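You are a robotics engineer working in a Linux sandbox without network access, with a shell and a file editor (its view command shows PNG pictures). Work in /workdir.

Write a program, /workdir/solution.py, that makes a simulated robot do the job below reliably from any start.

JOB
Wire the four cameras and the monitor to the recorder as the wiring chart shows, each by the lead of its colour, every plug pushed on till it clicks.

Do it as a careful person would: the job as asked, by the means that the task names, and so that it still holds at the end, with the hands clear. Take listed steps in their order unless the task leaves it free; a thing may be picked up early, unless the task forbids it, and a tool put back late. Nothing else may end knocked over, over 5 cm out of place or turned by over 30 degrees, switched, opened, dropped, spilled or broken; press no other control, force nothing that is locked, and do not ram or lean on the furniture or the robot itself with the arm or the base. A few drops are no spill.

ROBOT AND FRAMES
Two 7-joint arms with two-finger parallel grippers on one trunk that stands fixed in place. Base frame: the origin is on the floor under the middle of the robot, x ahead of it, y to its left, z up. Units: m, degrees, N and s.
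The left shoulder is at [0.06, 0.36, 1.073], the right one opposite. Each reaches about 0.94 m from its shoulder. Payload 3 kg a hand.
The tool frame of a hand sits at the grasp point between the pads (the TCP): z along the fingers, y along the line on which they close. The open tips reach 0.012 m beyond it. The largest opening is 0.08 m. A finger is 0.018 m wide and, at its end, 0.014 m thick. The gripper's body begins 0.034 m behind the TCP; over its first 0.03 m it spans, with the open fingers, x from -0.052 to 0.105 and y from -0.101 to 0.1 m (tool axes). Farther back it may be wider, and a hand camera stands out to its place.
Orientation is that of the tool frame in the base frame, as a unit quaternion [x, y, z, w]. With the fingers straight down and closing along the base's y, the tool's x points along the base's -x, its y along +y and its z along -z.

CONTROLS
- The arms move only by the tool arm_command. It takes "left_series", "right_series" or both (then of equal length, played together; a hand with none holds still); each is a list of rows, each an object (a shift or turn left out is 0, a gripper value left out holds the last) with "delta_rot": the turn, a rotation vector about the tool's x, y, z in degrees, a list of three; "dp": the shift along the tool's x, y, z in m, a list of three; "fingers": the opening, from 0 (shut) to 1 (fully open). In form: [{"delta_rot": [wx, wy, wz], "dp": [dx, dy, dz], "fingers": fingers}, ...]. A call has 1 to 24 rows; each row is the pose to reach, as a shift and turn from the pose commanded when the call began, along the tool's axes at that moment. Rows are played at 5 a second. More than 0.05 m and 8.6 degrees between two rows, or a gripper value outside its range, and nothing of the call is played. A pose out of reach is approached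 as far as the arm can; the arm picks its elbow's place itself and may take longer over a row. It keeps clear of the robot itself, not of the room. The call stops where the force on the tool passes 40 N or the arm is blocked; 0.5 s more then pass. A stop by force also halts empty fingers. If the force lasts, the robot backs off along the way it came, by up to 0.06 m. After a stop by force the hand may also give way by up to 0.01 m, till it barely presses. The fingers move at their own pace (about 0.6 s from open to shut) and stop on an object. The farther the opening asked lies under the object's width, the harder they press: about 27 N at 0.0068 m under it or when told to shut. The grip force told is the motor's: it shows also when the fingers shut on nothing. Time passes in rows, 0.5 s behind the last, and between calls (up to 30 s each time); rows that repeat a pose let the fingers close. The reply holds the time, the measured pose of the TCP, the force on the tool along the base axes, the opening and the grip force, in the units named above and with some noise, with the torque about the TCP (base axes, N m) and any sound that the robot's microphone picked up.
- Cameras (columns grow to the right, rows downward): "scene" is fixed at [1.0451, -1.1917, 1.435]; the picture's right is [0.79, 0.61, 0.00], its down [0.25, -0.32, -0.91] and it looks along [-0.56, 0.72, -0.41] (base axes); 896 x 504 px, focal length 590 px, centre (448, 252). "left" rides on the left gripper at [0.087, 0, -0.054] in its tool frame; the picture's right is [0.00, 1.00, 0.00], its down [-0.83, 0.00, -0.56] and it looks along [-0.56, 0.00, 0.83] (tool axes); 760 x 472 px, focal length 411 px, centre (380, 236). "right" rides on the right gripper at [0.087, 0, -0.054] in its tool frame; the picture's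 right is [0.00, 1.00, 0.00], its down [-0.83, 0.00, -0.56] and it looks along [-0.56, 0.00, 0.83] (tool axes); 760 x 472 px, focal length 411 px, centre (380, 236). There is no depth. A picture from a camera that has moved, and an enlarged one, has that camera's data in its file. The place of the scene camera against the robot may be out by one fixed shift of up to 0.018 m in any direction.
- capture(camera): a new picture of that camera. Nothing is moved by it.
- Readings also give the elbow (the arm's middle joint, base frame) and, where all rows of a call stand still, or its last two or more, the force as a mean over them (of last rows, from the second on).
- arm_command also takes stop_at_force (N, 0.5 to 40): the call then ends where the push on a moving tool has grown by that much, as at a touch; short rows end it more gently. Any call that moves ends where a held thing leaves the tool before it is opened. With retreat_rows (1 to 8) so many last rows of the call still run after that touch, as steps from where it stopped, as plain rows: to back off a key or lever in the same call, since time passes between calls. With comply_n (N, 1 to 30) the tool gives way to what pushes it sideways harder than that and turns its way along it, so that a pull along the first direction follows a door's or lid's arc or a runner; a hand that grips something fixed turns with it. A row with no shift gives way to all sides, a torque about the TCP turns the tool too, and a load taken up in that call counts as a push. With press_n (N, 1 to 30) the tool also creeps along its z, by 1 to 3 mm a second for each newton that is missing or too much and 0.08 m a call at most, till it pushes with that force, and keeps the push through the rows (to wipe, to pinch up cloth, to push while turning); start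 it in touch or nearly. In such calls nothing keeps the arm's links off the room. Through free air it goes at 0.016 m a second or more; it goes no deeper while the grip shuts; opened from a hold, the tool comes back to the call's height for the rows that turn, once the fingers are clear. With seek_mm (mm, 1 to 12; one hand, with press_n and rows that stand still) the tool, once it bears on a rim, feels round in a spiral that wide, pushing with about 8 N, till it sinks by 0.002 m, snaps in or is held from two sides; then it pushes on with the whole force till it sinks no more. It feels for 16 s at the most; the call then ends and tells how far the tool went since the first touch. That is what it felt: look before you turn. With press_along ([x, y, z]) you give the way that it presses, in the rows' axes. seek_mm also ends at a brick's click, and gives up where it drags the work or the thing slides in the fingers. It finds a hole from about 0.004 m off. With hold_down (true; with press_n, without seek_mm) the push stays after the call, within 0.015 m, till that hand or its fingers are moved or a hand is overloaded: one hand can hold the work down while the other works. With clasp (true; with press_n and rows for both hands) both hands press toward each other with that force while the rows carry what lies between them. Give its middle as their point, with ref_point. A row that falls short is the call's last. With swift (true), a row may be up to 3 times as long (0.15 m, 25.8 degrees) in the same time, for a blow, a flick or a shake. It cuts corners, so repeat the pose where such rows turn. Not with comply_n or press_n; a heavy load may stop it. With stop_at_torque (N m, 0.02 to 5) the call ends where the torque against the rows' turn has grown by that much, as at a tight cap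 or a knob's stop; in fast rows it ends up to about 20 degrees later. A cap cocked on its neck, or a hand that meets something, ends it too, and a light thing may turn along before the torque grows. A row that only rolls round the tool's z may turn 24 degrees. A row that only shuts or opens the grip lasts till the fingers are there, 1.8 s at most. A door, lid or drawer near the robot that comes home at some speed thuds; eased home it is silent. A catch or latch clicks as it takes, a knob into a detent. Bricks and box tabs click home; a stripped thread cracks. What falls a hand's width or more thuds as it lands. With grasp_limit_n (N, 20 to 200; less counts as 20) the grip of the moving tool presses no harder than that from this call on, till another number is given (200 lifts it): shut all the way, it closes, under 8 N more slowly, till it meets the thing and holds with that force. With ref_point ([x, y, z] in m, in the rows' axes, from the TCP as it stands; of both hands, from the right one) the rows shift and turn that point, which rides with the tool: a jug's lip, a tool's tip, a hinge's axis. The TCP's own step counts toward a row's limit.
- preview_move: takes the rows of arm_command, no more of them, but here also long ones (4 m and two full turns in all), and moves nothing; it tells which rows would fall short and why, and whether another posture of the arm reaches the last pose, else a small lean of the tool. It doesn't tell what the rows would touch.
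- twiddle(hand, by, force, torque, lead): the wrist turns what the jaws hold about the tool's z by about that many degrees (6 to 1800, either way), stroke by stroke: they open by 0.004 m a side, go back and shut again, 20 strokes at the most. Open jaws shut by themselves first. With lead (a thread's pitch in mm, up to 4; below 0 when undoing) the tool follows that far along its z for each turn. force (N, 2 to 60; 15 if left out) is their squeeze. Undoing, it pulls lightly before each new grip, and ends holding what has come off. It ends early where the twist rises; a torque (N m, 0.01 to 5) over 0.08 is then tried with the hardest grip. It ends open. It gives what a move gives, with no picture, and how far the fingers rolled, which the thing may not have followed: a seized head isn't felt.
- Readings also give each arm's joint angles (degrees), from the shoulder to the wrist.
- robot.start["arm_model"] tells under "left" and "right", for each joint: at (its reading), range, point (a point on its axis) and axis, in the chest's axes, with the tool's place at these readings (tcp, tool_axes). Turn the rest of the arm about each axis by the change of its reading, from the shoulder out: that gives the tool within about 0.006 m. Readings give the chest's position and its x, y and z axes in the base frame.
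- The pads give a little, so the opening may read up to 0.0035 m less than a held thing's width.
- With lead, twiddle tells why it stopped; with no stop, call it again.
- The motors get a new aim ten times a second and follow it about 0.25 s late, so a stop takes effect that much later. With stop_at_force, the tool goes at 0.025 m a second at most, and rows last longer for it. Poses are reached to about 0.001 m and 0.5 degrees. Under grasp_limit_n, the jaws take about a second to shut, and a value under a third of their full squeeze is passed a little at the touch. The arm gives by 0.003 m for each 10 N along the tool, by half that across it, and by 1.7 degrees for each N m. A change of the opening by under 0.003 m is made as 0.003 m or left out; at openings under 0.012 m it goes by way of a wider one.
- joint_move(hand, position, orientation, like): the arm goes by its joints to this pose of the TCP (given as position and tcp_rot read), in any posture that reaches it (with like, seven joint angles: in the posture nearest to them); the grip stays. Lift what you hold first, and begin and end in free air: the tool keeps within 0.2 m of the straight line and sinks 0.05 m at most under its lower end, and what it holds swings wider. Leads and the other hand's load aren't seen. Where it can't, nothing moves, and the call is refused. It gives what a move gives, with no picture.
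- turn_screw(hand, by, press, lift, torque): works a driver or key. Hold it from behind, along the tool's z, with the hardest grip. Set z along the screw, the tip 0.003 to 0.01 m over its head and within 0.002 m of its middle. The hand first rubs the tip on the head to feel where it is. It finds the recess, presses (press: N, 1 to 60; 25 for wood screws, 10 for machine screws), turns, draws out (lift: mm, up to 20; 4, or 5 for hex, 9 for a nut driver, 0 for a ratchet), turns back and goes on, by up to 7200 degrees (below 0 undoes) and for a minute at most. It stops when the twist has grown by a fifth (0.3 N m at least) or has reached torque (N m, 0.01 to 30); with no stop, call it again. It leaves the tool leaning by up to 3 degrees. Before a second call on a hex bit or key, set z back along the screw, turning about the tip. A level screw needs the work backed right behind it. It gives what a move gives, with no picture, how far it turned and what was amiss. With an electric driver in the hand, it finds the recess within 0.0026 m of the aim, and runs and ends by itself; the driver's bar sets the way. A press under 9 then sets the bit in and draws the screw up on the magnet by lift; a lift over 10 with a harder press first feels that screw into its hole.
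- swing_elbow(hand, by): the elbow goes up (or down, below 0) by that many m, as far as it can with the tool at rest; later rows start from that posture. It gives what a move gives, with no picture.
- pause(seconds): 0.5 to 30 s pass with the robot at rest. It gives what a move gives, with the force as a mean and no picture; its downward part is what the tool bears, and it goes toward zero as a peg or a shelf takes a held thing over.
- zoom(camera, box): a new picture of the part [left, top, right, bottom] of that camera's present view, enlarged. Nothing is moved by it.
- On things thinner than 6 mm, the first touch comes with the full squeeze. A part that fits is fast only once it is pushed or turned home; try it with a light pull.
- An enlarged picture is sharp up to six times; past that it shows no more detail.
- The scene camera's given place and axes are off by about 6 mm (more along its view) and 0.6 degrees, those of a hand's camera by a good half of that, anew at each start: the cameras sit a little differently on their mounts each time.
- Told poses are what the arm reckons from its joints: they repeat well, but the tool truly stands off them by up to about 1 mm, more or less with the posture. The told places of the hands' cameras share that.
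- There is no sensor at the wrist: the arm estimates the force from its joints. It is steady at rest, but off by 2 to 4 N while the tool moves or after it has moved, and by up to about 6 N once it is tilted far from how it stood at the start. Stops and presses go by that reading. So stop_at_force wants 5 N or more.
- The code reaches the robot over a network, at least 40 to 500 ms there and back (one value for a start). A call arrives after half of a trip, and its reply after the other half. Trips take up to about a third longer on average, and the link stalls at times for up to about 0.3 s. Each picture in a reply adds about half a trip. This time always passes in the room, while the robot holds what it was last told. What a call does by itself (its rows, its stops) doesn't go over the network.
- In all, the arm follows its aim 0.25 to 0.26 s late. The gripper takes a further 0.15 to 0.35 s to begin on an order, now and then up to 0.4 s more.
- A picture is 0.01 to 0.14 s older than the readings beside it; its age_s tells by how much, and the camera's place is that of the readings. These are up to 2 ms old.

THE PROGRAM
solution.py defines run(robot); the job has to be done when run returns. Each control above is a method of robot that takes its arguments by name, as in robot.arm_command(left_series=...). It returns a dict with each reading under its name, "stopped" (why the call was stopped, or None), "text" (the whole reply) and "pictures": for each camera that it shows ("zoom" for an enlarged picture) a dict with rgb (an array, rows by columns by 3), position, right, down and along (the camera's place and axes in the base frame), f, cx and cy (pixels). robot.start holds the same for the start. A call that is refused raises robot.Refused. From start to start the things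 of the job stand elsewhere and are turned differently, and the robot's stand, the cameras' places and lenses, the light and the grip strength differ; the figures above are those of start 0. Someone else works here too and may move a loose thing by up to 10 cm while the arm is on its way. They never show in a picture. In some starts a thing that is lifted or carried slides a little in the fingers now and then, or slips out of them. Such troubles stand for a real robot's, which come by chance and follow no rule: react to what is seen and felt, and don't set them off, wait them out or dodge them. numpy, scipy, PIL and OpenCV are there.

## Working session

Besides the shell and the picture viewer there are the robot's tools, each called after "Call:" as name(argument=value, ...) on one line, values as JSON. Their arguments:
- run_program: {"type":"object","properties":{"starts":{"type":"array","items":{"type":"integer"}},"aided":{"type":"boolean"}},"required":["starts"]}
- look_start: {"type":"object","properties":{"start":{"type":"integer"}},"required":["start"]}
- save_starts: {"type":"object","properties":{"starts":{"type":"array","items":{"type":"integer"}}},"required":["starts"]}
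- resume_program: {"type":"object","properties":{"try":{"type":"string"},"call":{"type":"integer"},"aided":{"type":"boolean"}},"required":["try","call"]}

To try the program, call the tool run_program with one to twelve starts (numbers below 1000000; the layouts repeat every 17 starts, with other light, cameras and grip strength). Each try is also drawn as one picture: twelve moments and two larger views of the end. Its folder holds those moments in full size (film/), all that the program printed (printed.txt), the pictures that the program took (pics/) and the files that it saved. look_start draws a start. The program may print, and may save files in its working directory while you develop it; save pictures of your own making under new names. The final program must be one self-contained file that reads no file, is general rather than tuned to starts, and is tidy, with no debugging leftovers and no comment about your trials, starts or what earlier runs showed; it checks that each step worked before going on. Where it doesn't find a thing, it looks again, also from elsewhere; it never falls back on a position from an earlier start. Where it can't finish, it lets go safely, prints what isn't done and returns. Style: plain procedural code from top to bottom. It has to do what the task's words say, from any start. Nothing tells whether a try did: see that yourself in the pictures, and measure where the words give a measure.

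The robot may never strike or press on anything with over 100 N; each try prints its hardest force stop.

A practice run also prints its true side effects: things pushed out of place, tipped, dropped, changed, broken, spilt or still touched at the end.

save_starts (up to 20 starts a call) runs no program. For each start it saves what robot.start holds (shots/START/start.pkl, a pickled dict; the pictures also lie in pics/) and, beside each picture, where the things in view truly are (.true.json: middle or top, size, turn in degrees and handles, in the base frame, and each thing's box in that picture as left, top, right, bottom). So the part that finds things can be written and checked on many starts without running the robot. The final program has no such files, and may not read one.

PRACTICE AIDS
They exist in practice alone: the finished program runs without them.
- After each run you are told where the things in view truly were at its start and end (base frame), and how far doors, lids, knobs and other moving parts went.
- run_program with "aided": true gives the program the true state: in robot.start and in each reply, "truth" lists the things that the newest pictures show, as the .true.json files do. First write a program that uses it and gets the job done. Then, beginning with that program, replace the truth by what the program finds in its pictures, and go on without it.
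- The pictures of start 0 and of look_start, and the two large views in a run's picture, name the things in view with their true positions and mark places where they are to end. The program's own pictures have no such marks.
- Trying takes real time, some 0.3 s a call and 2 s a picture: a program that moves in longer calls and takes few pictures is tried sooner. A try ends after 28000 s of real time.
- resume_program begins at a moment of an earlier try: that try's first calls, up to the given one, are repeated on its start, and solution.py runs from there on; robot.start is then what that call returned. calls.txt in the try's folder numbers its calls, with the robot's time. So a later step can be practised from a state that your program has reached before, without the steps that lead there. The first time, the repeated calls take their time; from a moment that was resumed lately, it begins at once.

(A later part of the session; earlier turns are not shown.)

```bash
cd /workdir && cat src/g_work.py
```

```text
# ---------------------------------------------------------------------------------------------------------- taking a plug

def tip_drop(tilt, roll, opening):
    """How far the lowest corner of the fingers lies under the grasp point."""
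    tilt, roll = np.radians(tilt), np.radians(roll)
    return ((0.012 * np.cos(tilt) + 0.009 * np.abs(np.sin(tilt))) * np.cos(roll)
            + (opening / 2 + 0.0145) * np.abs(np.sin(roll)))


def cable_share(view, points, colours=COLOURS):
    """The part of these spots (last axis but one) that shows one of these colours."""
    return np.maximum.reduce([seen_as(view, colour, points) for colour in colours]).mean(-1)


def all_but(colour):
    return [other for other in COLOURS if other != colour]


def spots_around(places, headings, along, across):
    """A grid of spots on the table round each place, laid out along its heading."""
    grid = lattice(along, across, [0.0])
    forward, left = [np.reshape(way(headings + turn).T, (-1, 1, 3)) for turn in (0.0, 90.0)]
    return places[:, None] * [1, 1, 0] + grid[:, :1] * forward + grid[:, 1:2] * left + 0.003 * UP


def crowding(view, places, headings, colour, plugs, doubt=0.0):
    """How bad each place would be for a plug of this colour, by the other leads near it, if it may be off by doubt."""
    along, across = np.arange(-0.021 - doubt, 0.022 + doubt, 0.003), np.arange(-0.04 - doubt, 0.041 + doubt, 0.002)
    weights = np.repeat(ramp(-np.abs(across), -0.04 - doubt, doubt - 0.016), len(along)) / len(along)
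    spots = spots_around(places, headings, along, across)
    cost = 1.8 * np.maximum.reduce([seen_as(view, other, spots) for other in all_but(colour)]) @ weights
    for plug in plugs:
        if plug["colour"] != colour:
            apart = np.linalg.norm((places - plug["centre"])[:, :2] / [0.06 + doubt, 0.045 + doubt], axis=1)
            cost += 8.0 * np.maximum(1.0 - apart, 0.0)
    return cost


def lies_under_cable(view, plug):
    """Whether another lead crosses over this plug, or over its cable just behind it."""
    line = np.vstack([[tip_of(plug, along) for along in np.arange(-0.026, 0.005, 0.001)], trace_cable(view, plug, 0.028)])
    sleeve = np.array([tip_of(plug, along) + 0.006 * UP for along in np.arange(0.005, 0.028, 0.001)])
    aside = 0.0115 * way(plug["heading"] + 90.0)
    return len(line) * cable_share(view, line, all_but(plug["colour"])) > 1.5 or any(
        min(seen_as(view, colour, sleeve + side * aside).sum() for side in (-1, 0, 1)) > 1.0
        for colour in all_but(plug["colour"]))


def lies_free(view, plug, twin):
    """Whether the cable can be followed from one plug to the other without touching another lead."""
    cable = trace_cable(view, plug, 0.42)
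    arrived = np.linalg.norm(cable - twin["centre"], axis=1) < 0.025
    if arrived.argmax() < 10 or lies_under_cable(view, twin):
        return False
    cable = cable[:arrived.argmax()]
    run = np.gradient(cable, axis=0)
    beside = spots_around(cable, np.degrees(np.arctan2(run[:, 1], run[:, 0])), [0.0], [-0.009, -0.006, 0.006, 0.009])
    return cable_share(view, beside, all_but(plug["colour"])).sum() < 0.5


def hold_of(plug, pose):
    """How a hand in this pose holds the plug: its middle in the tool's frame and the tilt that makes it level."""
    centre = tool_axes(*pose[3:]).T @ (plug["centre"] - pose[:3])
    return np.array([centre[0], 0.0, centre[2], pose[4] - plug["pitch"]])


def grasp_tilts(socket):
    """The tilts of the hand with which a plug can be taken for this socket, each with its cost."""
    tilts = {}
    for tilt in (6.0, 10.0, 14.0, 18.0, 21.0):
        centre = tool_axes(90.0, tilt).T @ [0.0, 0.004, -0.008]
        rolls = [docking_roll(socket, np.r_[centre, tilt + slip]) for slip in (0.0, -3.0)]
        if rolls[0] is not None:
            tilts[tilt] = 0.03 * abs(tilt - 9.0) + 0.02 * abs(rolls[0]) + (rolls[1] is None)
    return tilts


def plan_grasp(view, plug, tilts, others):
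    """The best way to take this plug with one of these tilts: (cost, pose, opening), or None.

    The hand may be turned against the plug, which the closing fingers then bring into line.
    """
    shift, tilt, roll = [x.ravel() for x in np.meshgrid([-0.002, -0.006, 0.002], list(tilts), [0.0, -7.0, 7.0])]
    middle = plug["centre"] + shift[:, None] * axis_of(plug)
    basic = (np.array([tilts[t] for t in tilt]) + 80.0 * np.abs(shift + 0.002) + 0.08 * np.abs(roll)
             + 9.0 * lies_under_cable(view, plug))
    tilt, best = tilt + plug["pitch"], None
    for turn in (0.0, -9.0, 9.0, -18.0, 18.0, -30.0, 30.0, -42.0, 42.0) if tilts else ():
        if best and best[0] < basic.min() + 0.06 * abs(turn):
            break
        heading = usable_heading(plug["heading"] + turn, plug["centre"])
        opening = max(OPENING, (0.024 + 0.018 * way(abs(turn))[1]) / way(turn)[0])
        close, far = [cable_share(view, spots_around(middle, heading, np.arange(-0.011, 0.012, 0.002),
                                                     np.r_[inner:outer:0.002, -inner:-outer:-0.002]), colours)
                      for inner, outer, colours in ((0.009, opening / 2 + 0.0025, all_but(plug["colour"])),
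                                                    (opening / 2 + 0.0035, opening / 2 + 0.0165, COLOURS))]
        over_cables = np.maximum(close, far) > 0.015
        height = np.maximum(plug["centre"][2] - 0.0065, 0.0042 * over_cables) + tip_drop(tilt, roll, opening)
        poses = np.c_[middle[:, :2], height, heading + 0 * tilt, tilt, roll]
        finger_axis = tool_axes(heading, tilt, roll)[:, :, 2]
        poses[:, :2] -= finger_axis[:, :2] * ((middle[:, 2] - height) / finger_axis[:, 2])[:, None]
        room = clearance(poses, opening, others)
        cost = (basic + 0.06 * abs(turn) + 0.004 * abs(turn * roll) + 6.0 * ramp(close, 0.01, 0.1) + 3.0 * far
                + over_cables * (1.0 + 0.05 * tilt + 3.0 * (roll != 0)) + 200.0 * np.maximum(0.007 - room, 0.0))
        cost[(room < 0.003) | ~in_reach(poses) | ~in_reach(poses + [0, 0, 0.06, 0, 0, 0])] = np.inf
        if cost.min() < (best[0] if best else np.inf):
            best = cost.min(), poses[cost.argmin()], opening
    return best


def travel(goal, **options):
    """Go to this pose by way of a height that clears the leads and the board."""
    return move(raised(S["at"], 0.12), raised(goal, 0.12), goal, **options)


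def look_down_on(place, heading):
    """A close picture of this place from nearly straight above, or None."""
    for tilt, slant in ((-10.0, 12.0), (0.0, 18.0), (10.0, 27.0), (20.0, 36.0)):
        camera = place + 0.2 * (UP - np.tan(np.radians(slant)) * way(heading))
        pose = np.r_[camera - tool_axes(heading, tilt) @ CAMERA, heading, tilt, 0.0]
        pose = raised(pose, 0.125)
        if in_reach(pose[None])[0]:
            return look() if travel(pose, opening=OPENING, wait=1) else None
    return None


def plugs_around(view, place, reach=0.13):
    ranges = (place[0] - reach, place[0] + reach), (min(place[1], 0.0) - reach, min(place[1] + reach, 0.008))
    return [plug for colour in COLOURS for plug in find_plugs(view, colour, *ranges)[:free_ends(colour)]]


def free_ends(colour):
    return 2 - list(S["made"].values()).count(colour)


def look_closely(plug, heading):
    """Go over the plug and find it afresh. Gives the picture, the plug and the plugs around it, or None."""
    view = look_down_on(plug["centre"], usable_heading(heading, plug["centre"]))
    if view is None:
        return None
    around = [fit_plug([view], other, (0.003, 0.003, 1e-6, 8.0, 1e-3)) for other in plugs_around(view, plug["centre"])]
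    around = [other for other in around if other["match"] > 0.3]
    same = [other for other in around if other["colour"] == plug["colour"]
            and np.linalg.norm(other["centre"] - plug["centre"]) < 0.04]
    if not same:
        return None
    plug = max(same, key=lambda other: other["score"])
    return view, plug, [other for other in around if other is not plug]


def lower_onto(pose, opening):
    """Bring the fingers down to this pose, gently at the end. True if they got there or nearly."""
    if not move_exactly(shifted(pose, 0.016 * UP), step=0.02, opening=opening):
        return False
    move(pose, step=0.004, stop_at_force=7.0)
    return S["at"][2] - pose[2] < 0.004


def holds_plug():
    return 0.0125 < S["reply"]["right_gripper_width"] < 0.0175


def grasp(plug, socket, heading):
    """Take the plug by its body and lift it. Gives the hold, or None."""
    seen = look_closely(plug, heading)
    tilts = grasp_tilts(socket)
    plan = seen and plan_grasp(seen[0], seen[1], tilts, seen[2])
    if not plan:
        return None
    view, plug, others = seen
    hover = shifted(plan[1], 0.05 * UP)
    if not move(raised(hover, S["at"][2] - 0.03), hover, opening=plan[2], wait=1):
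        return None
    found = fit_plug([view, look()], plug, (0.003, 0.003, 0.003, 5.0, 4.0))
    if found["match"] < plug["match"] - 0.25:
        return None
    found["centre"][2] = max(PLUG_H, found["centre"][2] + 0.001)
    plug = dict(found, pitch=0.0 if abs(found["pitch"]) < 5.0 else found["pitch"])
    plan = plan_grasp(view, plug, tilts, others)
    if not plan or not lower_onto(plan[1], plan[2]):
        return None
    move(S["at"], opening=0.0)
    held = hold_of(plug, S["at"])
    if holds_plug():
        move(shifted(S["at"], 0.05 * UP - 0.01 * way(S["at"][3])), step=0.02)
    if not holds_plug():
        move(S["at"], opening=OPENING)
        return None
    return held


def push_length(view, plug, course, others):
    """How far the plug is best pushed on this course, by where it ends and what it meets on the way: (cost, length)."""
    lengths = np.arange(0.015, 0.125, 0.005)
    places = plug["centre"] + lengths[:, None] * way(course)
    takes = np.c_[places[:, :2], np.tile([0.016, usable_heading(plug["heading"], plug["centre"]), 14.0, 0.0], (len(places), 1))]
    along, share = [x.ravel() for x in np.meshgrid(np.arange(-0.12, 0.026, 0.003), np.linspace(0.0, 1.0, 30))]
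    reach = (lengths[:, None] + 0.008) * np.interp(along, [-0.12, -0.03], [0.4, 1.0])
    swept = plug["centre"] + along[:, None] * way(plug["heading"]) + (reach * share)[..., None] * way(course) - 0.005 * UP
    cost = (crowding(view, places, plug["heading"], plug["colour"], others) + 12.0 * lengths
            + 800.0 * (lengths + 0.008) * cable_share(view, swept, all_but(plug["colour"]))
            + 500.0 * np.clip(0.009 - clearance(takes, OPENING, others), 0.0, 0.009)
            + 150.0 * np.maximum(places[:, 1] + 0.085, 0.0) + 200.0 * np.maximum(-0.24 - places[:, 1], 0.0))
    return cost.min(), lengths[cost.argmin()]


def plan_push(view, plug, others):
    """How to push the plug sideways, by its body or its cable, to where it can be taken: (cost, first pose, last pose)."""
    cable = trace_cable(view, plug, 0.075)
    plugged = [colour for colour in all_but(plug["colour"]) if free_ends(colour) < 2]
    best = None
    for side in (90.0, -90.0, 70.0, -70.0, 110.0, -110.0):
        course = plug["heading"] + side
        worth, length = push_length(view, plug, course, others)
        if worth > 12.0:
            continue
        # Each touch: a point on the side to be pushed, how high the fingertips may stay there, and its cost.
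        touches = [(tip_of(plug, -0.006) - (0.0087 + 0.014 * abs(way(side)[0])) * way(course), 0.005, 0.0)]
        for index in range(3, len(cable) - 3, 3):
            piece = cable[max(index - 4, 0):index + 5]
            behind = ((cable[index] - piece) @ way(course)).max() + 0.0025
            touches.append((cable[index] - behind * way(course), 0.001, 0.5 + 0.1 * index))
        # The back of the fingers pushes when the hand faces against the course, their front when it faces along it.
        which, facing, tilt = [x.ravel() for x in np.meshgrid(range(len(touches)), [180.0, 0.0], [0.0, 12.0, 24.0])]
        point, tips, extra = [np.array([touches[k][part] for k in which]) for part in range(3)]
        lean, height = np.where(facing, tilt, -tilt), tips + tip_drop(tilt, 0.0, 0.0)
        gap = 0.003 + (0.009 - (height - point[:, 2]) * way(lean)[1]) / way(tilt)[0]
        first = np.c_[(point - gap[:, None] * way(course))[:, :2], height, usable_heading(course + facing, plug["centre"]),
                      tilt, 0 * tilt]
        last = first + np.r_[(length + 0.003) * way(course), 0, 0, 0]
        above = first - np.c_[0.03 * tool_axes(*first[:, 3:].T)[:, :, 2], np.zeros((len(first), 3))]
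        room = np.minimum.reduce([clearance(first, 0.0, others + [plug]), clearance(above, 0.0),
                                  clearance((first + last) / 2, 0.0), clearance(last, 0.0)])
        lane = spots_around(point, course, np.arange(-0.024, length, 0.002), np.arange(-0.018, 0.019, 0.002))
        foreign = cable_share(view, lane, all_but(plug["colour"])) * (length + 0.024)
        fixed = cable_share(view, lane, plugged) * (length + 0.024) if plugged else 0.0
        cost = (worth + extra + 0.02 * abs(abs(side) - 90.0) + 0.03 * np.abs(lean - 6.0) + 5.0 * (lean < 0)
                + 200.0 * np.maximum(0.004 - room, 0.0) + np.where(which, 900.0, 150.0) * foreign + 700.0 * fixed)
        cost[(room < 0.001) | ~in_reach(first) | ~in_reach(last)] = np.inf
        if cost.min() < (best[0] if best else np.inf):
            best = cost.min(), first[cost.argmin()], last[cost.argmin()]
    return best


def push_aside(plug, heading):
    """Set the shut fingers beside the plug and push it to where there is room to take it."""
    seen = look_closely(plug, heading)
    plan = seen and plan_push(*seen)
    if not plan:
        return False
    _, first, last = plan
    finger_axis = tool_axes(*first[3:])[:, 2]
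    above = shifted(first, -0.07 * finger_axis)
    if not (move(raised(above, 0.12), above, opening=0.0)
            and move_exactly(shifted(first, -0.016 * finger_axis), step=0.02)):
        return False
    move(first, step=0.004, stop_at_force=7.0)
    if S["reply"]["stopped"]:
        move(shifted(S["at"], 0.0005 * UP))
    move(np.r_[last[:2], S["at"][2:]], step=0.01)
    off = shifted(S["at"], 0.008 * (first - last)[:3] / np.linalg.norm(first - last))
    move(off, shifted(off, 0.06 * UP), step=0.02)
    return True


# ---------------------------------------------------------------------------------------------------------- carrying

def laying_cost(view, places, headings, colour, plugs):
    """How bad each place would be for the lead's second plug."""
    return (crowding(view, places, headings, colour, plugs, 0.012) + 60.0 * np.maximum(places[:, 1] + 0.1, 0.0)
            + 60.0 * np.maximum(-0.18 - places[:, 0], 0.0) + 60.0 * np.maximum(places[:, 0] - 0.3, 0.0))


def plan_drawing(view, plug, twin, socket, twin_socket, plugs):
    """The cost of taking a free lead straight to this socket, its other plug trailing over the table."""
    goal, place = np.array([SOCKETS[socket], -0.06, PLUG_H]), twin["centre"]
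    for hand in np.linspace(plug["centre"], goal, 10):
        place = hand + (place - hand) * min(1.0, LEASH / np.linalg.norm(place - hand))
    reach = (place - goal)[0] * np.sign(SOCKETS[twin_socket] - SOCKETS[socket])
    if reach < 0.26 or place[1] < -0.262:
        return np.inf
    return laying_cost(view, place[None], twin["heading"], plug["colour"], plugs)[0]


def plan_laying(view, colour, socket, twin_socket, plugs):
    """Where to lay the lead's other plug on the way to this socket: (cost, the hand's poses).

    The hand comes down along an arc that keeps the cable taut, so the plug lies down pointing away from it.
    """
    goal, side = np.array([SOCKETS[socket], -0.075, 0.0]), np.sign(SOCKETS[twin_socket] - SOCKETS[socket])
    places = lattice(goal[0] + side * np.arange(0.26, 0.37, 0.02), np.arange(-0.17, -0.105, 0.01), [0.0])
    span = np.linalg.norm(goal - places, axis=1)
    inward = (goal - places) / span[:, None]
    heading = usable_heading(np.degrees(np.arctan2(inward[:, 1], inward[:, 0])), goal)
    hanging = np.c_[places + HANGING_H * UP, heading, 10.0 + 0 * span, 0 * span]
    cost = (laying_cost(view, places + [0.0, 0.01, 0.0], heading, colour, plugs) + 20.0 * ~in_reach(hanging)
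            + 20.0 * np.abs(span - 0.34) + 4.0 * failures_near(places))
    k = cost.argmin()
    arc = [shifted(hanging[k], run * inward[k] + UP * (np.sqrt(LEAD ** 2 - run ** 2) + 0.005 - HANGING_H))
           for run in np.linspace(0.02, min(span[k], 0.355), 10)]
    return cost[k], [hanging[k]] + arc


def failures_near(places):
    return sum(np.linalg.norm(places - place, axis=-1) < 0.03 for place in S["failed"])


def lift_out_and_lay(poses):
    """Lift the whole lead out from among the others and lay it back on top of them. True if it is still held."""
    places = lattice(np.arange(-0.24, 0.37, 0.02), np.arange(-0.17, -0.12, 0.02), [HANGING_H])
    tops = np.c_[places, np.tile([S["at"][3], 10.0, 0.0], (len(places), 1))]
    top = tops[(np.linalg.norm(places[:, :2] - S["at"][:2], axis=1) + ~in_reach(tops)).argmin()]
    slowly = [np.r_[top[:2], height, top[3:]] for height in np.r_[0.31:0.375:0.01, 0.376:0.392:0.003, 0.393:0.418:0.001, 0.422, 0.43, HANGING_H]]
    return (move(np.r_[top[:2], 0.2, top[3:]], np.r_[top[:2], 0.3, top[3:]], step=0.022) and holds_plug()
            and move(*slowly) and holds_plug() and glide(poses[0]) and holds_plug()
            and move(*poses[1:], step=0.02) and holds_plug())


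def see_held_plug(held):
    """Look how the plug sits between the fingers now."""
    found, match = fit_held_plug(look(), measured_pose(S["at"][3]), held)
    S["lastmatch"] = match
    return found if match > 0.33 else held


def push_on(colour, socket, held):
    """Carry the held plug to the socket and push it on. True once it has clicked home."""
    roll = docking_roll(socket, held)
    if roll is None:
        return False
    before = docking_pose(socket, held, roll, -0.05)
    over = shifted(before, [0.0, -0.012, 0.11 - before[2]])
    first = S["at"] + 0.25 * (over - S["at"]) * [1, 0, 0, 0, 0, 0]
    first[1:3] = min(first[1], -0.07), max(first[2], 0.135)
    if not move(first, over, before, step=0.025, wait=1):
        return False
    for rise in (0.0, 0.0025, -0.0025):
        if not holds_plug():
            return False
        held[:] = see_held_plug(held)
        roll = docking_roll(socket, held)
        if roll is None or not move_exactly(shifted(docking_pose(socket, held, roll, -0.032), rise * UP), step=0.012):
            return False
        inward = tool_axes(*S["at"][3:]).T @ way(90.0)
        move(S["at"], wait=2, press_n=22.0, seek_mm=4.0, press_along=inward.tolist())
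        if "snap" in S["reply"]["text"]:
            S["made"][socket] = colour
            move(S["at"], opening=RELEASE)
            move(shifted(S["at"], -0.045 * tool_axes(*S["at"][3:])[:, 2]), step=0.02)
            return True
        move(shifted(S["at"], -0.02 * way(90.0)), step=0.005)
        move(docking_pose(socket, held, roll, -0.05), step=0.015, wait=1)
    return False


def seated_plug(view, socket):
    """Where the plug on this socket is in a close picture."""
    plug = {"colour": S["made"][socket], "centre": np.array([SOCKETS[socket], SEATED_N, SOCKET_H]), "heading": 90.0,
            "pitch": 0.0}
    return fit_plug([view], plug, (0.003, 0.003, 1e-6, 10.0, 1e-3))


def take_off(socket):
    """Take the plug on this socket by its body and draw it off. Gives the hold, or None."""
    view, tilts = look_down_on(np.array([SOCKETS[socket], SEATED_N, SOCKET_H]), 90.0), grasp_tilts(socket)
    if view is None or not tilts:
        return None
    plug, tilt = seated_plug(view, socket), min(tilts, key=tilts.get)
    held = np.r_[tool_axes(90.0, tilt).T @ [0.0, 0.003, -0.007], tilt]
    pose = shifted(docking_pose(socket, held, docking_roll(socket, held) or 0.0, plug["centre"][1]),
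                   [plug["centre"][0] - SOCKETS[socket], 0.0, 0.0])
    above = shifted(pose, -0.035 * tool_axes(*pose[3:])[:, 2])
    if not (move(raised(above, 0.12), opening=RELEASE + 0.002) and move_exactly(above, step=0.02)
            and move(pose, step=0.004, stop_at_force=7.0) and move(S["at"], opening=0.0) and holds_plug()):
        move(S["at"], opening=RELEASE + 0.002)
        move(above, step=0.02)
        return None
    del S["made"][socket]
    S["pops"] -= 1
    move(shifted(S["at"], -0.02 * way(90.0)), step=0.003)
    move(shifted(S["at"], [0.0, -0.025, 0.04]), step=0.015)
    return held


def put_down(view, colour, held, plugs):
    """Lay the held plug on a clear spot nearby and let go."""
    if holds_plug():
        places = lattice(S["at"][0] + np.arange(-0.08, 0.09, 0.02), np.arange(-0.18, -0.09, 0.02), [0.0])
        tilt = np.clip(held[3], 0.0, 21.0)
        height = max(PLUG_H + 0.001 - (tool_axes(90.0, tilt) @ held[:3])[2], 0.002 + tip_drop(tilt, 0.0, OPENING))
        poses = np.c_[places[:, :2], np.tile([height, 90.0, tilt, 0.0], (len(places), 1))]
        cost = (crowding(view, places, 90.0, colour, plugs) + 3.0 * np.linalg.norm(places[:, :2] - S["at"][:2], axis=1)
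                + 10.0 * (clearance(poses, OPENING) < 0.004) + 10.0 * ~in_reach(poses))
        pose = poses[cost.argmin()]
        move(raised(S["at"], 0.07), raised(pose, 0.07), shifted(pose, 0.015 * UP), step=0.025)
        move(pose, step=0.004, stop_at_force=7.0)
    move(S["at"], opening=OPENING)
    move(shifted(S["at"], 0.04 * UP), step=0.02)
```

```bash
cd /workdir && cat src/z_run.py dev/log.py dev/trace.py
```

```text
# ---------------------------------------------------------------------------------------------------------- the job

def drop_missing_plugs(view):
    """Forget the plugs that are no longer on their sockets."""
    body = lattice(np.arange(-0.012, 0.013, 0.002), np.arange(-0.014, 0.007, 0.002), [0.0])
    for name, colour in list(S["made"].items()):
        if cable_share(view, body + [SOCKETS[name], SEATED_N, SOCKET_H], [colour]) < 0.25:
            del S["made"][name]
            S["pops"] -= 1


def survey():
    """Look over the table. Gives the picture and the loose plugs, each with the picture that shows it."""
    plugs = []
    for shift in ([0, 0, 0, 0, 0, 0], [0.2, -0.04, -0.14, 0, 5, 0], [-0.18, -0.04, -0.14, 0, 5, 0]):
        if not any(shift):
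            move(raised(S["at"], 0.12))
        move(OVERVIEW + shift, opening=0.08, wait=1)
        view = look()
        if not any(shift):
            whole = view
            note_other_things(view)
            drop_missing_plugs(view)
        for colour in COLOURS:
            for plug in find_plugs(view, colour)[:free_ends(colour)]:
                plug = dict(fit_plug([view], plug, (0.003, 0.003, 1e-6, 8.0, 1e-3)), view=view)
                if plug["match"] > 0.45 and all(np.linalg.norm(plug["centre"] - other["centre"]) > 0.012 for other in plugs):
                    plugs.append(plug)
        if all(sum(plug["colour"] == colour for plug in plugs) >= free_ends(colour) for colour in COLOURS):
            break
    return whole, plugs


def steps_for_plug(chart, view, plug, others, tilts):
    """The ways to go on with this loose plug, each with its cost."""
    colour, steps = plug["colour"], []
    sockets = [name for name in chart[colour] if name not in S["made"]]
    twin = next((other for other in others if other["colour"] == colour), None)
    free = twin is not None and lies_free(view, plug, twin)
    for socket, twin_socket in zip(sockets, sockets[::-1]):
        plan = plan_grasp(plug["view"], plug, tilts[socket], others)
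        if plan:
            step = {"do": "take", "socket": socket, "heading": plan[1][3], "cost": plan[0], "laying": None}
            steps.append(step)
            if socket != twin_socket:
                cost, poses = plan_laying(view, colour, socket, twin_socket, others)
                drawing = plan_drawing(view, plug, twin, socket, twin_socket, others) if free else np.inf
                step["laying"] = poses if cost + 4.0 < drawing else None
                step["cost"] += 0.3 * min(cost + 4.0, drawing) + 0.002 * abs(poses[0][3] - step["heading"])
    if all(step["cost"] > 4.0 for step in steps):
        plan = plan_push(plug["view"], plug, others)
        if plan:
            steps.append({"do": "push", "socket": None, "heading": plan[1][3], "cost": 3.0 + len(sockets) - 1 + plan[0]})
    return steps


def choose_step(chart, view, plugs):
    """What to do next. A lead that is begun is finished first; of the others, those nearest the board come first,
    since a wired lead loops over what lies there."""
    steps, tilts = [], {socket: grasp_tilts(socket) for socket in SOCKETS if socket not in S["made"]}
    for plug in plugs:
        nearest = max(other["centre"][1] for other in plugs if other["colour"] == plug["colour"])
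        rank = (-15.0 if free_ends(plug["colour"]) == 1 else -100.0 * nearest) + 3.0 * failures_near(plug["centre"])
        for step in steps_for_plug(chart, view, plug, [other for other in plugs if other is not plug], tilts):
            steps.append(dict(step, plug=plug, colour=plug["colour"], place=plug["centre"], cost=rank + step["cost"]))
    for socket, colour in S["made"].items():
        if free_ends(colour) == 1:
            place, twin_socket = np.array([SOCKETS[socket], SEATED_N, SOCKET_H]), chart[colour][chart[colour][0] == socket]
            steps.append({"do": "unplug", "socket": socket, "colour": colour, "place": place,
                          "laying": plan_laying(view, colour, socket, twin_socket, plugs)[1],
                          "cost": -6.0 + 4.0 * failures_near(place)})
    S["steps"] = steps
    return min(steps, key=lambda step: step["cost"], default=None)


def do_step(step, view, plugs):
    if step["do"] == "push":
        push_aside(step["plug"], step["heading"])
    else:
        held = grasp(step["plug"], step["socket"], step["heading"]) if step["do"] == "take" else take_off(step["socket"])
        if held is not None and not ((step["laying"] is None or lift_out_and_lay(step["laying"]))
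                                     and push_on(step["colour"], step["socket"], held)):
            put_down(view, step["colour"], held, plugs)
    if step["do"] != "take" or step["socket"] not in S["made"]:
        S["failed"].append(step["place"])


def run(robot):
    S.update(robot=robot, reply=robot.start, made={}, failed=[], pops=0)
    park_left_arm()
    if not find_board():
        print("Not done: the recorder and its sockets were not found; nothing is wired.")
        return
    for pose in ([0.05, -0.10, 0.36, 90, 25, 0], [0.05, -0.05, 0.26, 90, 35, 0]):
        move(np.array(pose), wait=1)
        take_picture()
    chart = {"yellow": ("DOOR", "CH 2"), "blue": ("YARD", "CH 4"), "red": ("GATE", "CH 1"), "green": ("SHED", "CH 3"),
             "white": ("MONITOR", "OUT")}
    for _ in range(24):
        view, plugs = survey()
        step = choose_step(chart, view, plugs)
        if step is None:
            break
        do_step(step, view, plugs)
    for u in (-0.17, 0.03, 0.24):
        view = look_down_on(np.array([u, SEATED_N, SOCKET_H]), 90.0)
        for name in S["made"]:
            if abs(SOCKETS[name] - u) < 0.11:
                print("seated", name, fp(seated_plug(view, name)))
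    print("made", S["made"], S["pops"])

# ---- dev logging
import pickle, time
LOG=[]
_take=take_picture
def take_picture(camera="right", box=None):
    reply = S["robot"].capture(camera=camera) if box is None else S["robot"].zoom(camera=camera, box=box)
    pic=next(iter(reply["pictures"].values()))
    import inspect
    tag='/'.join(f.function for f in inspect.stack()[1:5] if f.function not in('look',))
    LOG.append(dict(pic={k:v for k,v in pic.items()},tag=tag,at=S.get('at'),mount=S.get('mount'),origin=S.get('origin'),axes=S.get('axes'),truth=reply.get('truth'),camera=camera,box=box,made=dict(S.get('made',{})),extra=S.get('extra'),t=S['reply']['time']))
    S['truth']=reply.get('truth')
    return pic
def dump():
    for e in LOG:
        if 'rgb' in e['pic']: e['png']=cv2.imencode('.png',e['pic']['rgb'])[1]; e['pic']={k:v for k,v in e['pic'].items() if k!='rgb'}
    pickle.dump(LOG,open('log.pkl','wb'))
_adj=adjust_frame
def adjust_frame(s,g):
    m=_adj(s,g); print('adjust',[len(h) for _,h in s],np.round(np.median(m),2),np.round(m.max(),2),np.round(S['mount'][:3]*1000,1),np.round(np.degrees(S['mount'][3:]),2),np.round(S['origin'],4),round(S['yaw'],2)); return m
_gb=guess_board
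def guess_board(p):
    g=_gb(p); print('guess',[(round(float(s),2),np.round(o,3).tolist(),float(y)) for s,o,y in g[:2]]); return g
def tb(P): return S['axes'].T@(np.array(P)-S['origin'])
def truth_plugs():
    out=[]
    T=S['truth'] or []
    for t in T:
        if t['name'].endswith('patch plug'):
            c=t['name'].split()[0]; ld=[x for x in T if x['name']==c+' patch lead']
            P=tb(t['centre']); a=None
            if ld:
                e=min([tb(x) for x in ld[0]['corners']],key=lambda x:np.linalg.norm(x-P)); a=np.degrees(np.arctan2((P-e)[1],(P-e)[0]))
            out.append((c,P,a,t.get('tilt')))
    return out

import builtins, traceback
_out=open('dbg.txt','w')
def dbg(*a):
    builtins.print(*a,file=_out,flush=True)
def f3(x): return '['+' '.join('%.4f'%v if abs(v)<1 and i<3 else '%.1f'%v for i,v in enumerate(np.ravel(x)))+']'
def fp(p): return f"{p['colour']}{f3(p['centre'])} hd{p['heading']:.0f} p{p['pitch']:.0f} s{p.get('score',0):.2f} m{p.get('match',0):.2f}"
_print=print
def print(*a):
    dbg(*a)
    if a and str(a[0]).startswith(('made','Not','All')): _print(*a)
_move=move
def move(*st,**kw):
    ok=_move(*st,**kw); r=S['reply']
    ex=[l for l in r['text'].split('\n') if not l.startswith(('left_','right_','chest','time','left joints','right joints'))]
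    if not ok or ex or 'stop_at_force' in kw or kw.get('opening')==0:
        dbg(f"    mv t={r['time']} ok={ok} goal{f3(st[-1])} meas{f3(measured_pose(S['at'][3]))} F={r['right_contact_force']} w={r['right_gripper_width']}",' | '.join(ex)[:260], '' if ok else r['right_joint angles'])
    import inspect
    if SCENE and inspect.stack()[1].function=='lift_out_and_lay': take_picture('scene')
    return ok
SCENE=False
def traced(name,show):
    f=globals()[name]
    def g(*a,**k):
        t=time.process_time(); r=f(*a,**k); s=show(r,*a)
        if s: dbg(f"{name} t={S['reply']['time']:.0f} cpu={time.process_time()-t:.1f} pic{len(LOG)-1}:",s)
        return r
    globals()[name]=g
def near_truth(colour):
    T=truth_plugs()
    if not T: return ''
    c,p,a,t=min(T,key=lambda x:np.linalg.norm(x[1]-S['at'][:3])); pose=measured_pose(S['at'][3])
    return f" truth inhand {f3(tool_axes(*pose[3:]).T@(p-pose[:3]))} tilt {t} (hand tilt {pose[4]:.1f})"
def ih(r): return 'None' if r is None else f3(r)
traced('survey',lambda r:'\n      '+'; '.join(f"{p['colour'][0]}({p['centre'][0]:.3f},{p['centre'][1]:.3f},{p['heading']:.0f}|{p['match']:.1f})" for p in r[1]))
def fs(q): return f"{q['do']} {q['colour']}({q['place'][0]:.3f},{q['place'][1]:.3f})>{q['socket']}{' LAY' if q.get('laying') else ''}:{q['cost']:.1f}"
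traced('choose_step',lambda r,*a: 'None' if r is None else f"=========== {fs(r)} hd{r['plug']['heading'] if 'plug' in r else 0:.0f} {np.round(r['laying'][0][:2],2) if r.get('laying') else ''}\n      alt "+' '.join(fs(q) for q in sorted(S['steps'],key=lambda q:q['cost'])[1:5]))
traced('take_off',lambda r,*a: ih(r))
traced('look_closely',lambda r,*a: 'None' if r is None else fp(r[1]))
traced('grasp',lambda r,*a: ih(r))
traced('push_aside',lambda r,*a: str(r))
traced('see_held_plug',lambda r,*a: ih(r)+f" m{S['lastmatch']:.2f}"+near_truth(None))
traced('lift_out_and_lay',lambda r,*a: str(r))
traced('push_on',lambda r,*a: str(r))
traced('put_down',lambda r,*a: 'done')
import inspect
_pg=plan_grasp
def plan_grasp(v,p,t,o):
    r=_pg(v,p,t,o)
    if inspect.stack()[1].function=='grasp': dbg('    plan',r and f"{r[0]:.1f} {f3(r[1])} turn {wrap(r[1][3]-p['heading']):.0f} open {r[2]:.3f}")
    return r
_pp=plan_push
def plan_push(v,p,o):
    r=_pp(v,p,o)
    if inspect.stack()[1].function=='push_aside': dbg('    push plan',r and f"{r[0]:.1f} {f3(r[1])} -> {f3(r[2])}")
    return r
_grasp=grasp
def grasp(*a):
    r=_grasp(*a)
    if r is not None: take_picture()
    return r
_fit=fit_plug
def fit_plug(v,p,s):
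    r=_fit(v,p,s); S['lastfit']=r
    if len(v)>1: dbg('    fit2',fp(r))
    LOG[-1].setdefault('fits',[]).append(({k:x for k,x in p.items() if k!='view'},{k:x for k,x in r.items() if k!='view'},s))
    return r
_run=run
def run(robot):
    try: _run(robot)
    except Exception: dbg(traceback.format_exc()); _print(traceback.format_exc()[-600:])
    dump()
```

```bash
cd /workdir && cat src/c_see.py src/d_board.py src/f_room.py
```

```text
# ---------------------------------------------------------------------------------------------------------- pictures

def view_of(picture, mount=np.zeros(6), origin=None, axes=None):
    """A picture with its camera in the board's frame, corrected for the way the camera sits on its mount."""
    origin, axes = (S["origin"], S["axes"]) if origin is None else (origin, axes)
    told = np.stack([picture["right"], picture["down"], picture["along"]], 1)
    return {"rgb": picture["rgb"], "f": picture["f"], "centre": np.array([picture["cx"], picture["cy"]]),
            "position": axes.T @ (picture["position"] + told @ mount[:3] - origin),
            "axes": axes.T @ told @ Rotation.from_rotvec(mount[3:]).as_matrix()}


def take_picture(camera="right", box=None):
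    reply = S["robot"].capture(camera=camera) if box is None else S["robot"].zoom(camera=camera, box=box)
    return next(iter(reply["pictures"].values()))


def look(box=None):
    return view_of(take_picture(box=box), S["mount"])


def project(view, points):
    """Pixel coordinates, with the middle of the first pixel at 0."""
    local = (np.asarray(points) - view["position"]) @ view["axes"]
    return view["centre"] - 0.5 + view["f"] * local[..., :2] / np.maximum(local[..., 2:], 1e-3)


def in_picture(view, pixels, border=0):
    height, width = view["rgb"].shape[:2]
    return ((pixels >= border) & (pixels <= np.array([width - 1, height - 1]) - border)).all(-1)


def behind_fingers(view, points):
    """Which points the open fingers may hide from a hand's camera."""
    local = (np.asarray(points) - view["position"]) @ view["axes"]
    return (local[..., 1] > 0.24 * local[..., 2]) & (np.abs(local[..., 0]) > 0.29 * local[..., 2])


def sample(image, pixels):
    pixels = np.asarray(pixels, np.float32)
    return cv2.remap(image, pixels[..., 0], pixels[..., 1], cv2.INTER_LINEAR, borderMode=cv2.BORDER_REPLICATE)


def level_grid(u_range, n_range, height, cell):
    u, n = np.meshgrid(np.arange(*u_range, cell), np.arange(*n_range, cell))
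    return np.dstack([u, n, np.full(u.shape, height)])


def blur(image, sigma):
    return cv2.GaussianBlur(np.asarray(image, np.float32), (0, 0), sigma)


# ---------------------------------------------------------------------------------------------------------- the board

def guess_board(pictures):
    """Likely frames (score, origin, yaw) of the board, best first: a dark recorder between light boxes, wood before it."""
    cell = 0.005
    grid = level_grid((0.1, 1.3), (-0.8, 0.8), TABLE_Z + BOX_TOP, cell)
    votes, weight = np.zeros(grid.shape), np.full(grid.shape[:2], 0.05)
    for camera, picture in pictures:
        view = view_of(picture, origin=np.zeros(3), axes=np.eye(3))
        pixels = project(view, grid)
        seen = in_picture(view, pixels) & ~(behind_fingers(view, grid) & (camera != "scene"))
        red, green, blue = np.moveaxis(np.log(sample(blur(view["rgb"], 1.2), pixels) + 4.0), -1, 0)
        brown = seen & (red - blue > 0.4) & (red - blue < 0.95) & (green > 4.5)
        if brown.sum() > 200:
            warmth, level = red - blue - np.median((red - blue)[brown]), green - np.median(green[brown])
            grey = np.clip((-0.15 - warmth) / 0.15, 0, 1)
            bright = np.clip((level + 0.6) / 0.3, 0, 1)
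            trust = seen * (0.4 if camera == "scene" else 1.0)
            votes += trust[..., None] * np.dstack([grey * (1 - bright), grey * bright, (1 - grey) * bright])
            weight += trust
    dark, light, wood = np.moveaxis((votes / weight[..., None]).astype(np.float32), -1, 0)
    parts = [(dark, [(-0.10, 0.10, 0.018, 0.12)]), (dark, [(-0.10, -0.07, 0.02, 0.12), (0.07, 0.10, 0.02, 0.12)]),
             (light, [(-0.265, -0.195, 0.018, 0.045), (-0.185, -0.115, 0.018, 0.045)]),
             (light, [(0.115, 0.185, 0.018, 0.09), (0.195, 0.26, 0.018, 0.05)]), (dark, [(0.28, 0.365, 0.02, 0.06)]),
             (wood, [(-0.15, 0.3, -0.14, -0.06)]), (1 - dark, [(-0.09, 0.09, 0.125, 0.15)])]
    x, y = np.meshgrid(*[np.arange(-76, 77) * cell] * 2)
    found = []
    for yaw in np.arange(-150.0, -0.1, 2.5):
        u, n = x * way(yaw)[0] + y * way(yaw)[1], y * way(yaw)[0] - x * way(yaw)[1]
        score = 0.0
        for image, boxes in parts:
            mask = sum((u > u0) & (u < u1) & (n > n0) & (n < n1) for u0, u1, n0, n1 in boxes)
            score = score + np.log(0.15 + cv2.filter2D(image, -1, (mask / mask.sum()).astype(np.float32)))
        row, column = np.unravel_index(score.argmax(), score.shape)
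        found.append((score.max(), np.r_[grid[row, column, :2], TABLE_Z], yaw))
    guesses = []
    for score, origin, yaw in sorted(found, key=lambda item: -item[0]):
        if all(np.linalg.norm(origin - other) > 0.04 or abs(yaw - turn) > 15 for _, other, turn in guesses):
            guesses.append((score, origin, yaw))
    return guesses


def find_pin_holes(view, names, reach, slack):
    """Pixels of the dark pin holes in the sockets' pale faces, sought up to reach from where they are expected."""
    cell, half = 0.0002, 16
    radius = np.hypot(*np.mgrid[-half:half + 1, -half:half + 1]) * cell
    template, mask = blur(radius > 0.0008, 1.5), (radius < 0.003).astype(np.float32)
    span = int((reach + slack) / cell)
    across, upward = np.meshgrid(*[np.arange(-span - half, span + half + 1) * cell] * 2)
    grey, scores = view["rgb"].astype(np.float32).mean(2), {}
    for name in names:
        tip = np.array([SOCKETS[name], 0.0, SOCKET_H])
        if in_picture(view, project(view, tip), 15) and not behind_fingers(view, tip):
            patch = sample(grey, project(view, tip + np.dstack([across, 0 * across, upward])))
            score = np.nan_to_num(cv2.matchTemplate(patch, template, cv2.TM_CCOEFF_NORMED, mask=mask), 0, 0, 0, 0)
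            scores[name] = score * (cv2.erode(blur(patch, 8.0), np.ones((3, 3)))[half:-half, half:-half] > 25)
    if not scores:
        return {}
    size = 2 * int(slack / cell) + 1
    joint = blur(sum(cv2.dilate(score, np.ones((size, size))) ** 2 for score in scores.values()), size / 4)
    middle = np.array(np.unravel_index(joint.argmax(), joint.shape))
    holes = {}
    for name, score in scores.items():
        low = np.maximum(middle - size // 2 - 2, 0)
        window = score[low[0]:low[0] + size + 4, low[1]:low[1] + size + 4]
        if window.max() > 0.7:
            peak = ndimage.center_of_mass(np.maximum(window - window.max() + 0.05, 0))
            rise, aside = (low + peak - span) * cell
            holes[name] = project(view, [SOCKETS[name] + aside, 0.0, SOCKET_H + rise])
    return holes


def adjust_frame(sightings, guess):
    """Fit the board's frame and the camera's mount to the pin holes seen. Gives their misses in pixels."""
    def misses(x):
        axes = Rotation.from_euler("z", x[9], degrees=True).as_matrix()
        return np.concatenate([
            project(view_of(picture, x[:6], x[6:9], axes), [[SOCKETS[name], 0, SOCKET_H] for name in holes])
            - list(holes.values()) for picture, holes in sightings if holes])

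    prior, spread = np.r_[np.zeros(6), guess], np.array([0.005] * 3 + [0.012] * 3 + [0.02, 0.02, 0.004, 3.0])
    fit = least_squares(lambda x: np.r_[misses(x).ravel(), 0.5 * (x - prior) / spread],
                        np.r_[S["mount"], S["origin"], S["yaw"]], x_scale=spread, loss="soft_l1", f_scale=0.7).x
    S["mount"] = fit[:6]
    set_frame(fit[6:9], fit[9])
    return np.linalg.norm(misses(fit), axis=1)


def measure_board(origin, yaw):
    """Look at the sockets from several sides. True if they are where this guess has them, now known exactly."""
    S["mount"] = np.zeros(6)
    set_frame(origin, yaw)
    stations = [(0.0, -0.09, 0.115, 90, 15, 0), (-0.06, -0.07, 0.10, 60, 15, 0), (0.0, -0.07, 0.11, 90, 10, 25),
                (0.0, -0.06, 0.115, 90, -3, 0), (0.0, -0.07, 0.11, 90, 10, -25), (0.06, -0.07, 0.10, 120, 15, 0),
                (0.02, -0.08, 0.115, 90, 33, 0), (0.20, -0.09, 0.11, 90, 22, 0)]
    move(raised(np.array(stations[0], float), 0.25), opening=0.08)
    sightings = []
    for station in stations:
        move(station, wait=1)
        picture = take_picture()
        first = not sightings
        holes = find_pin_holes(view_of(picture, S["mount"]), list(SOCKETS)[2:7] if first else SOCKETS,
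                               *((0.013, 0.009) if first else (0.009, 0.003)))
        if first and len(holes) < 4:
            return False
        sightings.append((picture, holes))
        adjust_frame(sightings, np.r_[origin, yaw])
    sightings = [(picture, find_pin_holes(view_of(picture, S["mount"]), SOCKETS, 0.0005, 0.001))
                 for picture, _ in sightings]
    misses = adjust_frame(sightings, np.r_[origin, yaw])
    return len(misses) >= 25 and np.median(misses) < 1.0


def find_board():
    guesses = [guess[1:] for guess in guess_board(S["robot"].start["pictures"].items())[:2]]
    guesses += [(np.array([0.1, -0.25, TABLE_Z]) + 0.65 * way(ahead), ahead - 90.0) for ahead in (25.0, 0.0, 55.0)]
    for origin, yaw in guesses:
        set_frame(origin, yaw)
        move(raised(S["at"], 0.3), OVERVIEW + [0, 0.03, 0, 0, 12, 0], opening=0.08, wait=1)
        score, origin, yaw = guess_board([("right", take_picture())])[0]
        if score > -1.5 and measure_board(origin, yaw):
            return True
    return False


# ---------------------------------------------------------------------------------------------------------- room for the hand

def lattice(xs, ys, zs):
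    return np.stack(np.meshgrid(xs, ys, zs), -1).reshape(-1, 3)


def finger_points(opening):
    sides = opening / 2 + np.array([0.0, 0.007, 0.0145])
    return np.vstack([lattice([-0.009, 0.0, 0.009], np.r_[sides, -sides], [0.012, -0.007]),
                      lattice([-0.0105, 0.0105], np.r_[sides + 0.012, -sides - 0.012], [-0.023])])


def body_points():
    """The gripper's body, the box on its front and the camera on its back, in the tool's frame."""
    width = np.linspace(-0.101, 0.101, 19)
    return np.vstack([lattice([-0.02, 0.0, 0.02], width, [-0.034]), lattice([-0.027, 0.027], width[::2], [-0.065]),
                      lattice([-0.032, 0.032], width[::2], [-0.1]),
                      lattice([-0.052, -0.035], [-0.017, 0.0, 0.017], [-0.044, -0.08]),
                      lattice([0.0905], [-0.013, 0.0, 0.013], [-0.036]),
                      lattice([0.069, 0.105], [-0.013, 0.0, 0.013], [-0.051])])


def placed(poses, points):
    return poses[:, None, :3] + np.einsum("kij,pj->kpi", tool_axes(*poses[:, 3:].T), points)


def fixed_boxes(without=None):
    """(u from, u to, n from, top) of all on the board that the hand has to keep off."""
    boxes = [(-0.28, 0.38, 0.011, 0.013), (-0.266, 0.368, 0.015, BOX_TOP), (-0.103, 0.103, 0.015, 0.071),
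             (-0.26, -0.12, 0.035, 0.125), (0.12, 0.26, 0.035, 0.125), (0.27, 0.38, 0.075, 0.14)]
    for name, u in SOCKETS.items():
        if name != without and name in S["made"]:
            boxes += [(u - 0.0085, u + 0.0085, SEATED_N - 0.026, 0.042), (u - 0.005, u + 0.005, -0.08, 0.035)]
        elif name != without:
            boxes.append((u - 0.005, u + 0.005, 0.0, 0.039))
    return boxes


def clearance(poses, opening, plugs=(), without=None):
    """For each pose, how far the hand stays off the board, the table, these plugs and whatever else stands about."""
    fingers = finger_points(opening)
    u, n, h = np.moveaxis(placed(poses, np.vstack([fingers, body_points()])), -1, 0)
    room = h[:, len(fingers):].min(1) - 0.003
    for u0, u1, n0, top in fixed_boxes(without):
        gaps = np.maximum([np.maximum(u0 - u, u - u1), n0 - n, h - top], 0.0)
        room = np.minimum(room, np.sqrt((gaps ** 2).sum(0)).min(1))
    for plug in plugs:
        axis, (u0, n0, h0) = way(plug["heading"]), plug["centre"]
        along = np.clip((u - u0) * axis[0] + (n - n0) * axis[1], -0.014, 0.019)
        gaps = np.sqrt((u - u0 - along * axis[0]) ** 2 + (n - n0 - along * axis[1]) ** 2 + np.maximum(h - h0, 0) ** 2)
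        room = np.minimum(room, gaps.min(1) - 0.006)
    if "others" in S:
        apart = ndimage.map_coordinates(S["others"], [(n - AREA[1][0]) / 0.002, (u - AREA[0][0]) / 0.002], order=1,
                                        mode="nearest")
        room = np.minimum(room, np.hypot(apart, np.maximum(h - 0.068, 0.0)).min(1) - 0.002)
    return room


def note_other_things(view):
    """Keep, for each spot of the table, how far it is from anything bulky that is neither a lead nor the board."""
    grid = level_grid(*AREA, 0.0, 0.002)
    known = np.maximum.reduce([seen_as(view, name, grid) for name in COLOURS + ("wood",)]) > 0.3
    red = sample(view["rgb"], project(view, grid))[..., 0]
    bright = known & (red > 0.68 * np.percentile(red[known], 60)) if known.any() else known
    labels, count = ndimage.label(ndimage.binary_opening(ndimage.binary_closing(bright, np.ones((7, 7))), np.ones((9, 9))))
    if count:
        largest = labels == 1 + np.bincount(labels.ravel())[1:].argmax()
        table = cv2.convexHull(np.argwhere(largest)[:, ::-1].astype(np.int32))
        inside = cv2.erode(cv2.fillConvexPoly(np.zeros(known.shape, np.uint8), table, 1), np.ones((7, 7))) > 0
        foreign = ~known & inside & in_picture(view, project(view, grid)) & ~behind_fingers(view, grid)
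        bulky = ndimage.binary_opening(foreign & ((grid[..., 1] < 0.0) | (grid[..., 0] > 0.42)), np.ones((10, 10)))
        S["others"] = 0.002 * ndimage.distance_transform_edt(~bulky) if bulky.any() else np.ones(known.shape)


def in_reach(poses):
    """Whether the wrist stays within the arm's length and the last joint within its range."""
    finger_axis = tool_axes(*poses[:, 3:].T)[:, :, 2] @ S["axes"].T
    flange = S["origin"] + poses[:, :3] @ S["axes"].T - 0.207 * finger_axis - SHOULDER
    along = (flange * finger_axis).sum(1)
    wrist = np.hypot(np.linalg.norm(flange - along[:, None] * finger_axis, axis=1) - 0.088, along)
    twist = poses[:, 3] + S["yaw"] - np.degrees(np.arctan2(flange[:, 1], flange[:, 0]))
    return (wrist < 0.711) & (twist > -118.0) & (twist < 210.0)


def usable_heading(heading, place):
    """The same heading, counted the way round that suits the wrist at this place."""
    outward = S["origin"] + S["axes"] @ place - SHOULDER
    middle = np.degrees(np.arctan2(outward[1], outward[0])) + 46.0 - S["yaw"]
    return middle + wrap(heading - middle)


def docking_pose(socket, held, roll, n=SEATED_N):
    """The pose that has the held plug in line with this socket, with its middle at n."""
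    axes = Rotation.from_euler("y", roll, degrees=True).as_matrix() @ tool_axes(90.0, held[3])
    heading, lean, pitch = Rotation.from_matrix(axes @ FINGERS_DOWN).as_euler("ZXY", degrees=True)
    return np.r_[np.array([SOCKETS[socket], n, SOCKET_H]) - axes @ held[:3], heading, -pitch, lean]


def docking_roll(socket, held):
    """The least roll about the plug with which the hand can push it home, or None."""
    rolls = np.arange(0.0, -28.0, -3.0)
    poses = np.array([docking_pose(socket, held, roll, SEATED_N + 0.002) for roll in rolls])
    good = in_reach(poses) & (clearance(poses, RELEASE - 0.002, without=socket) > 0.0015)
    return rolls[good.argmax()] if good.any() else None
```

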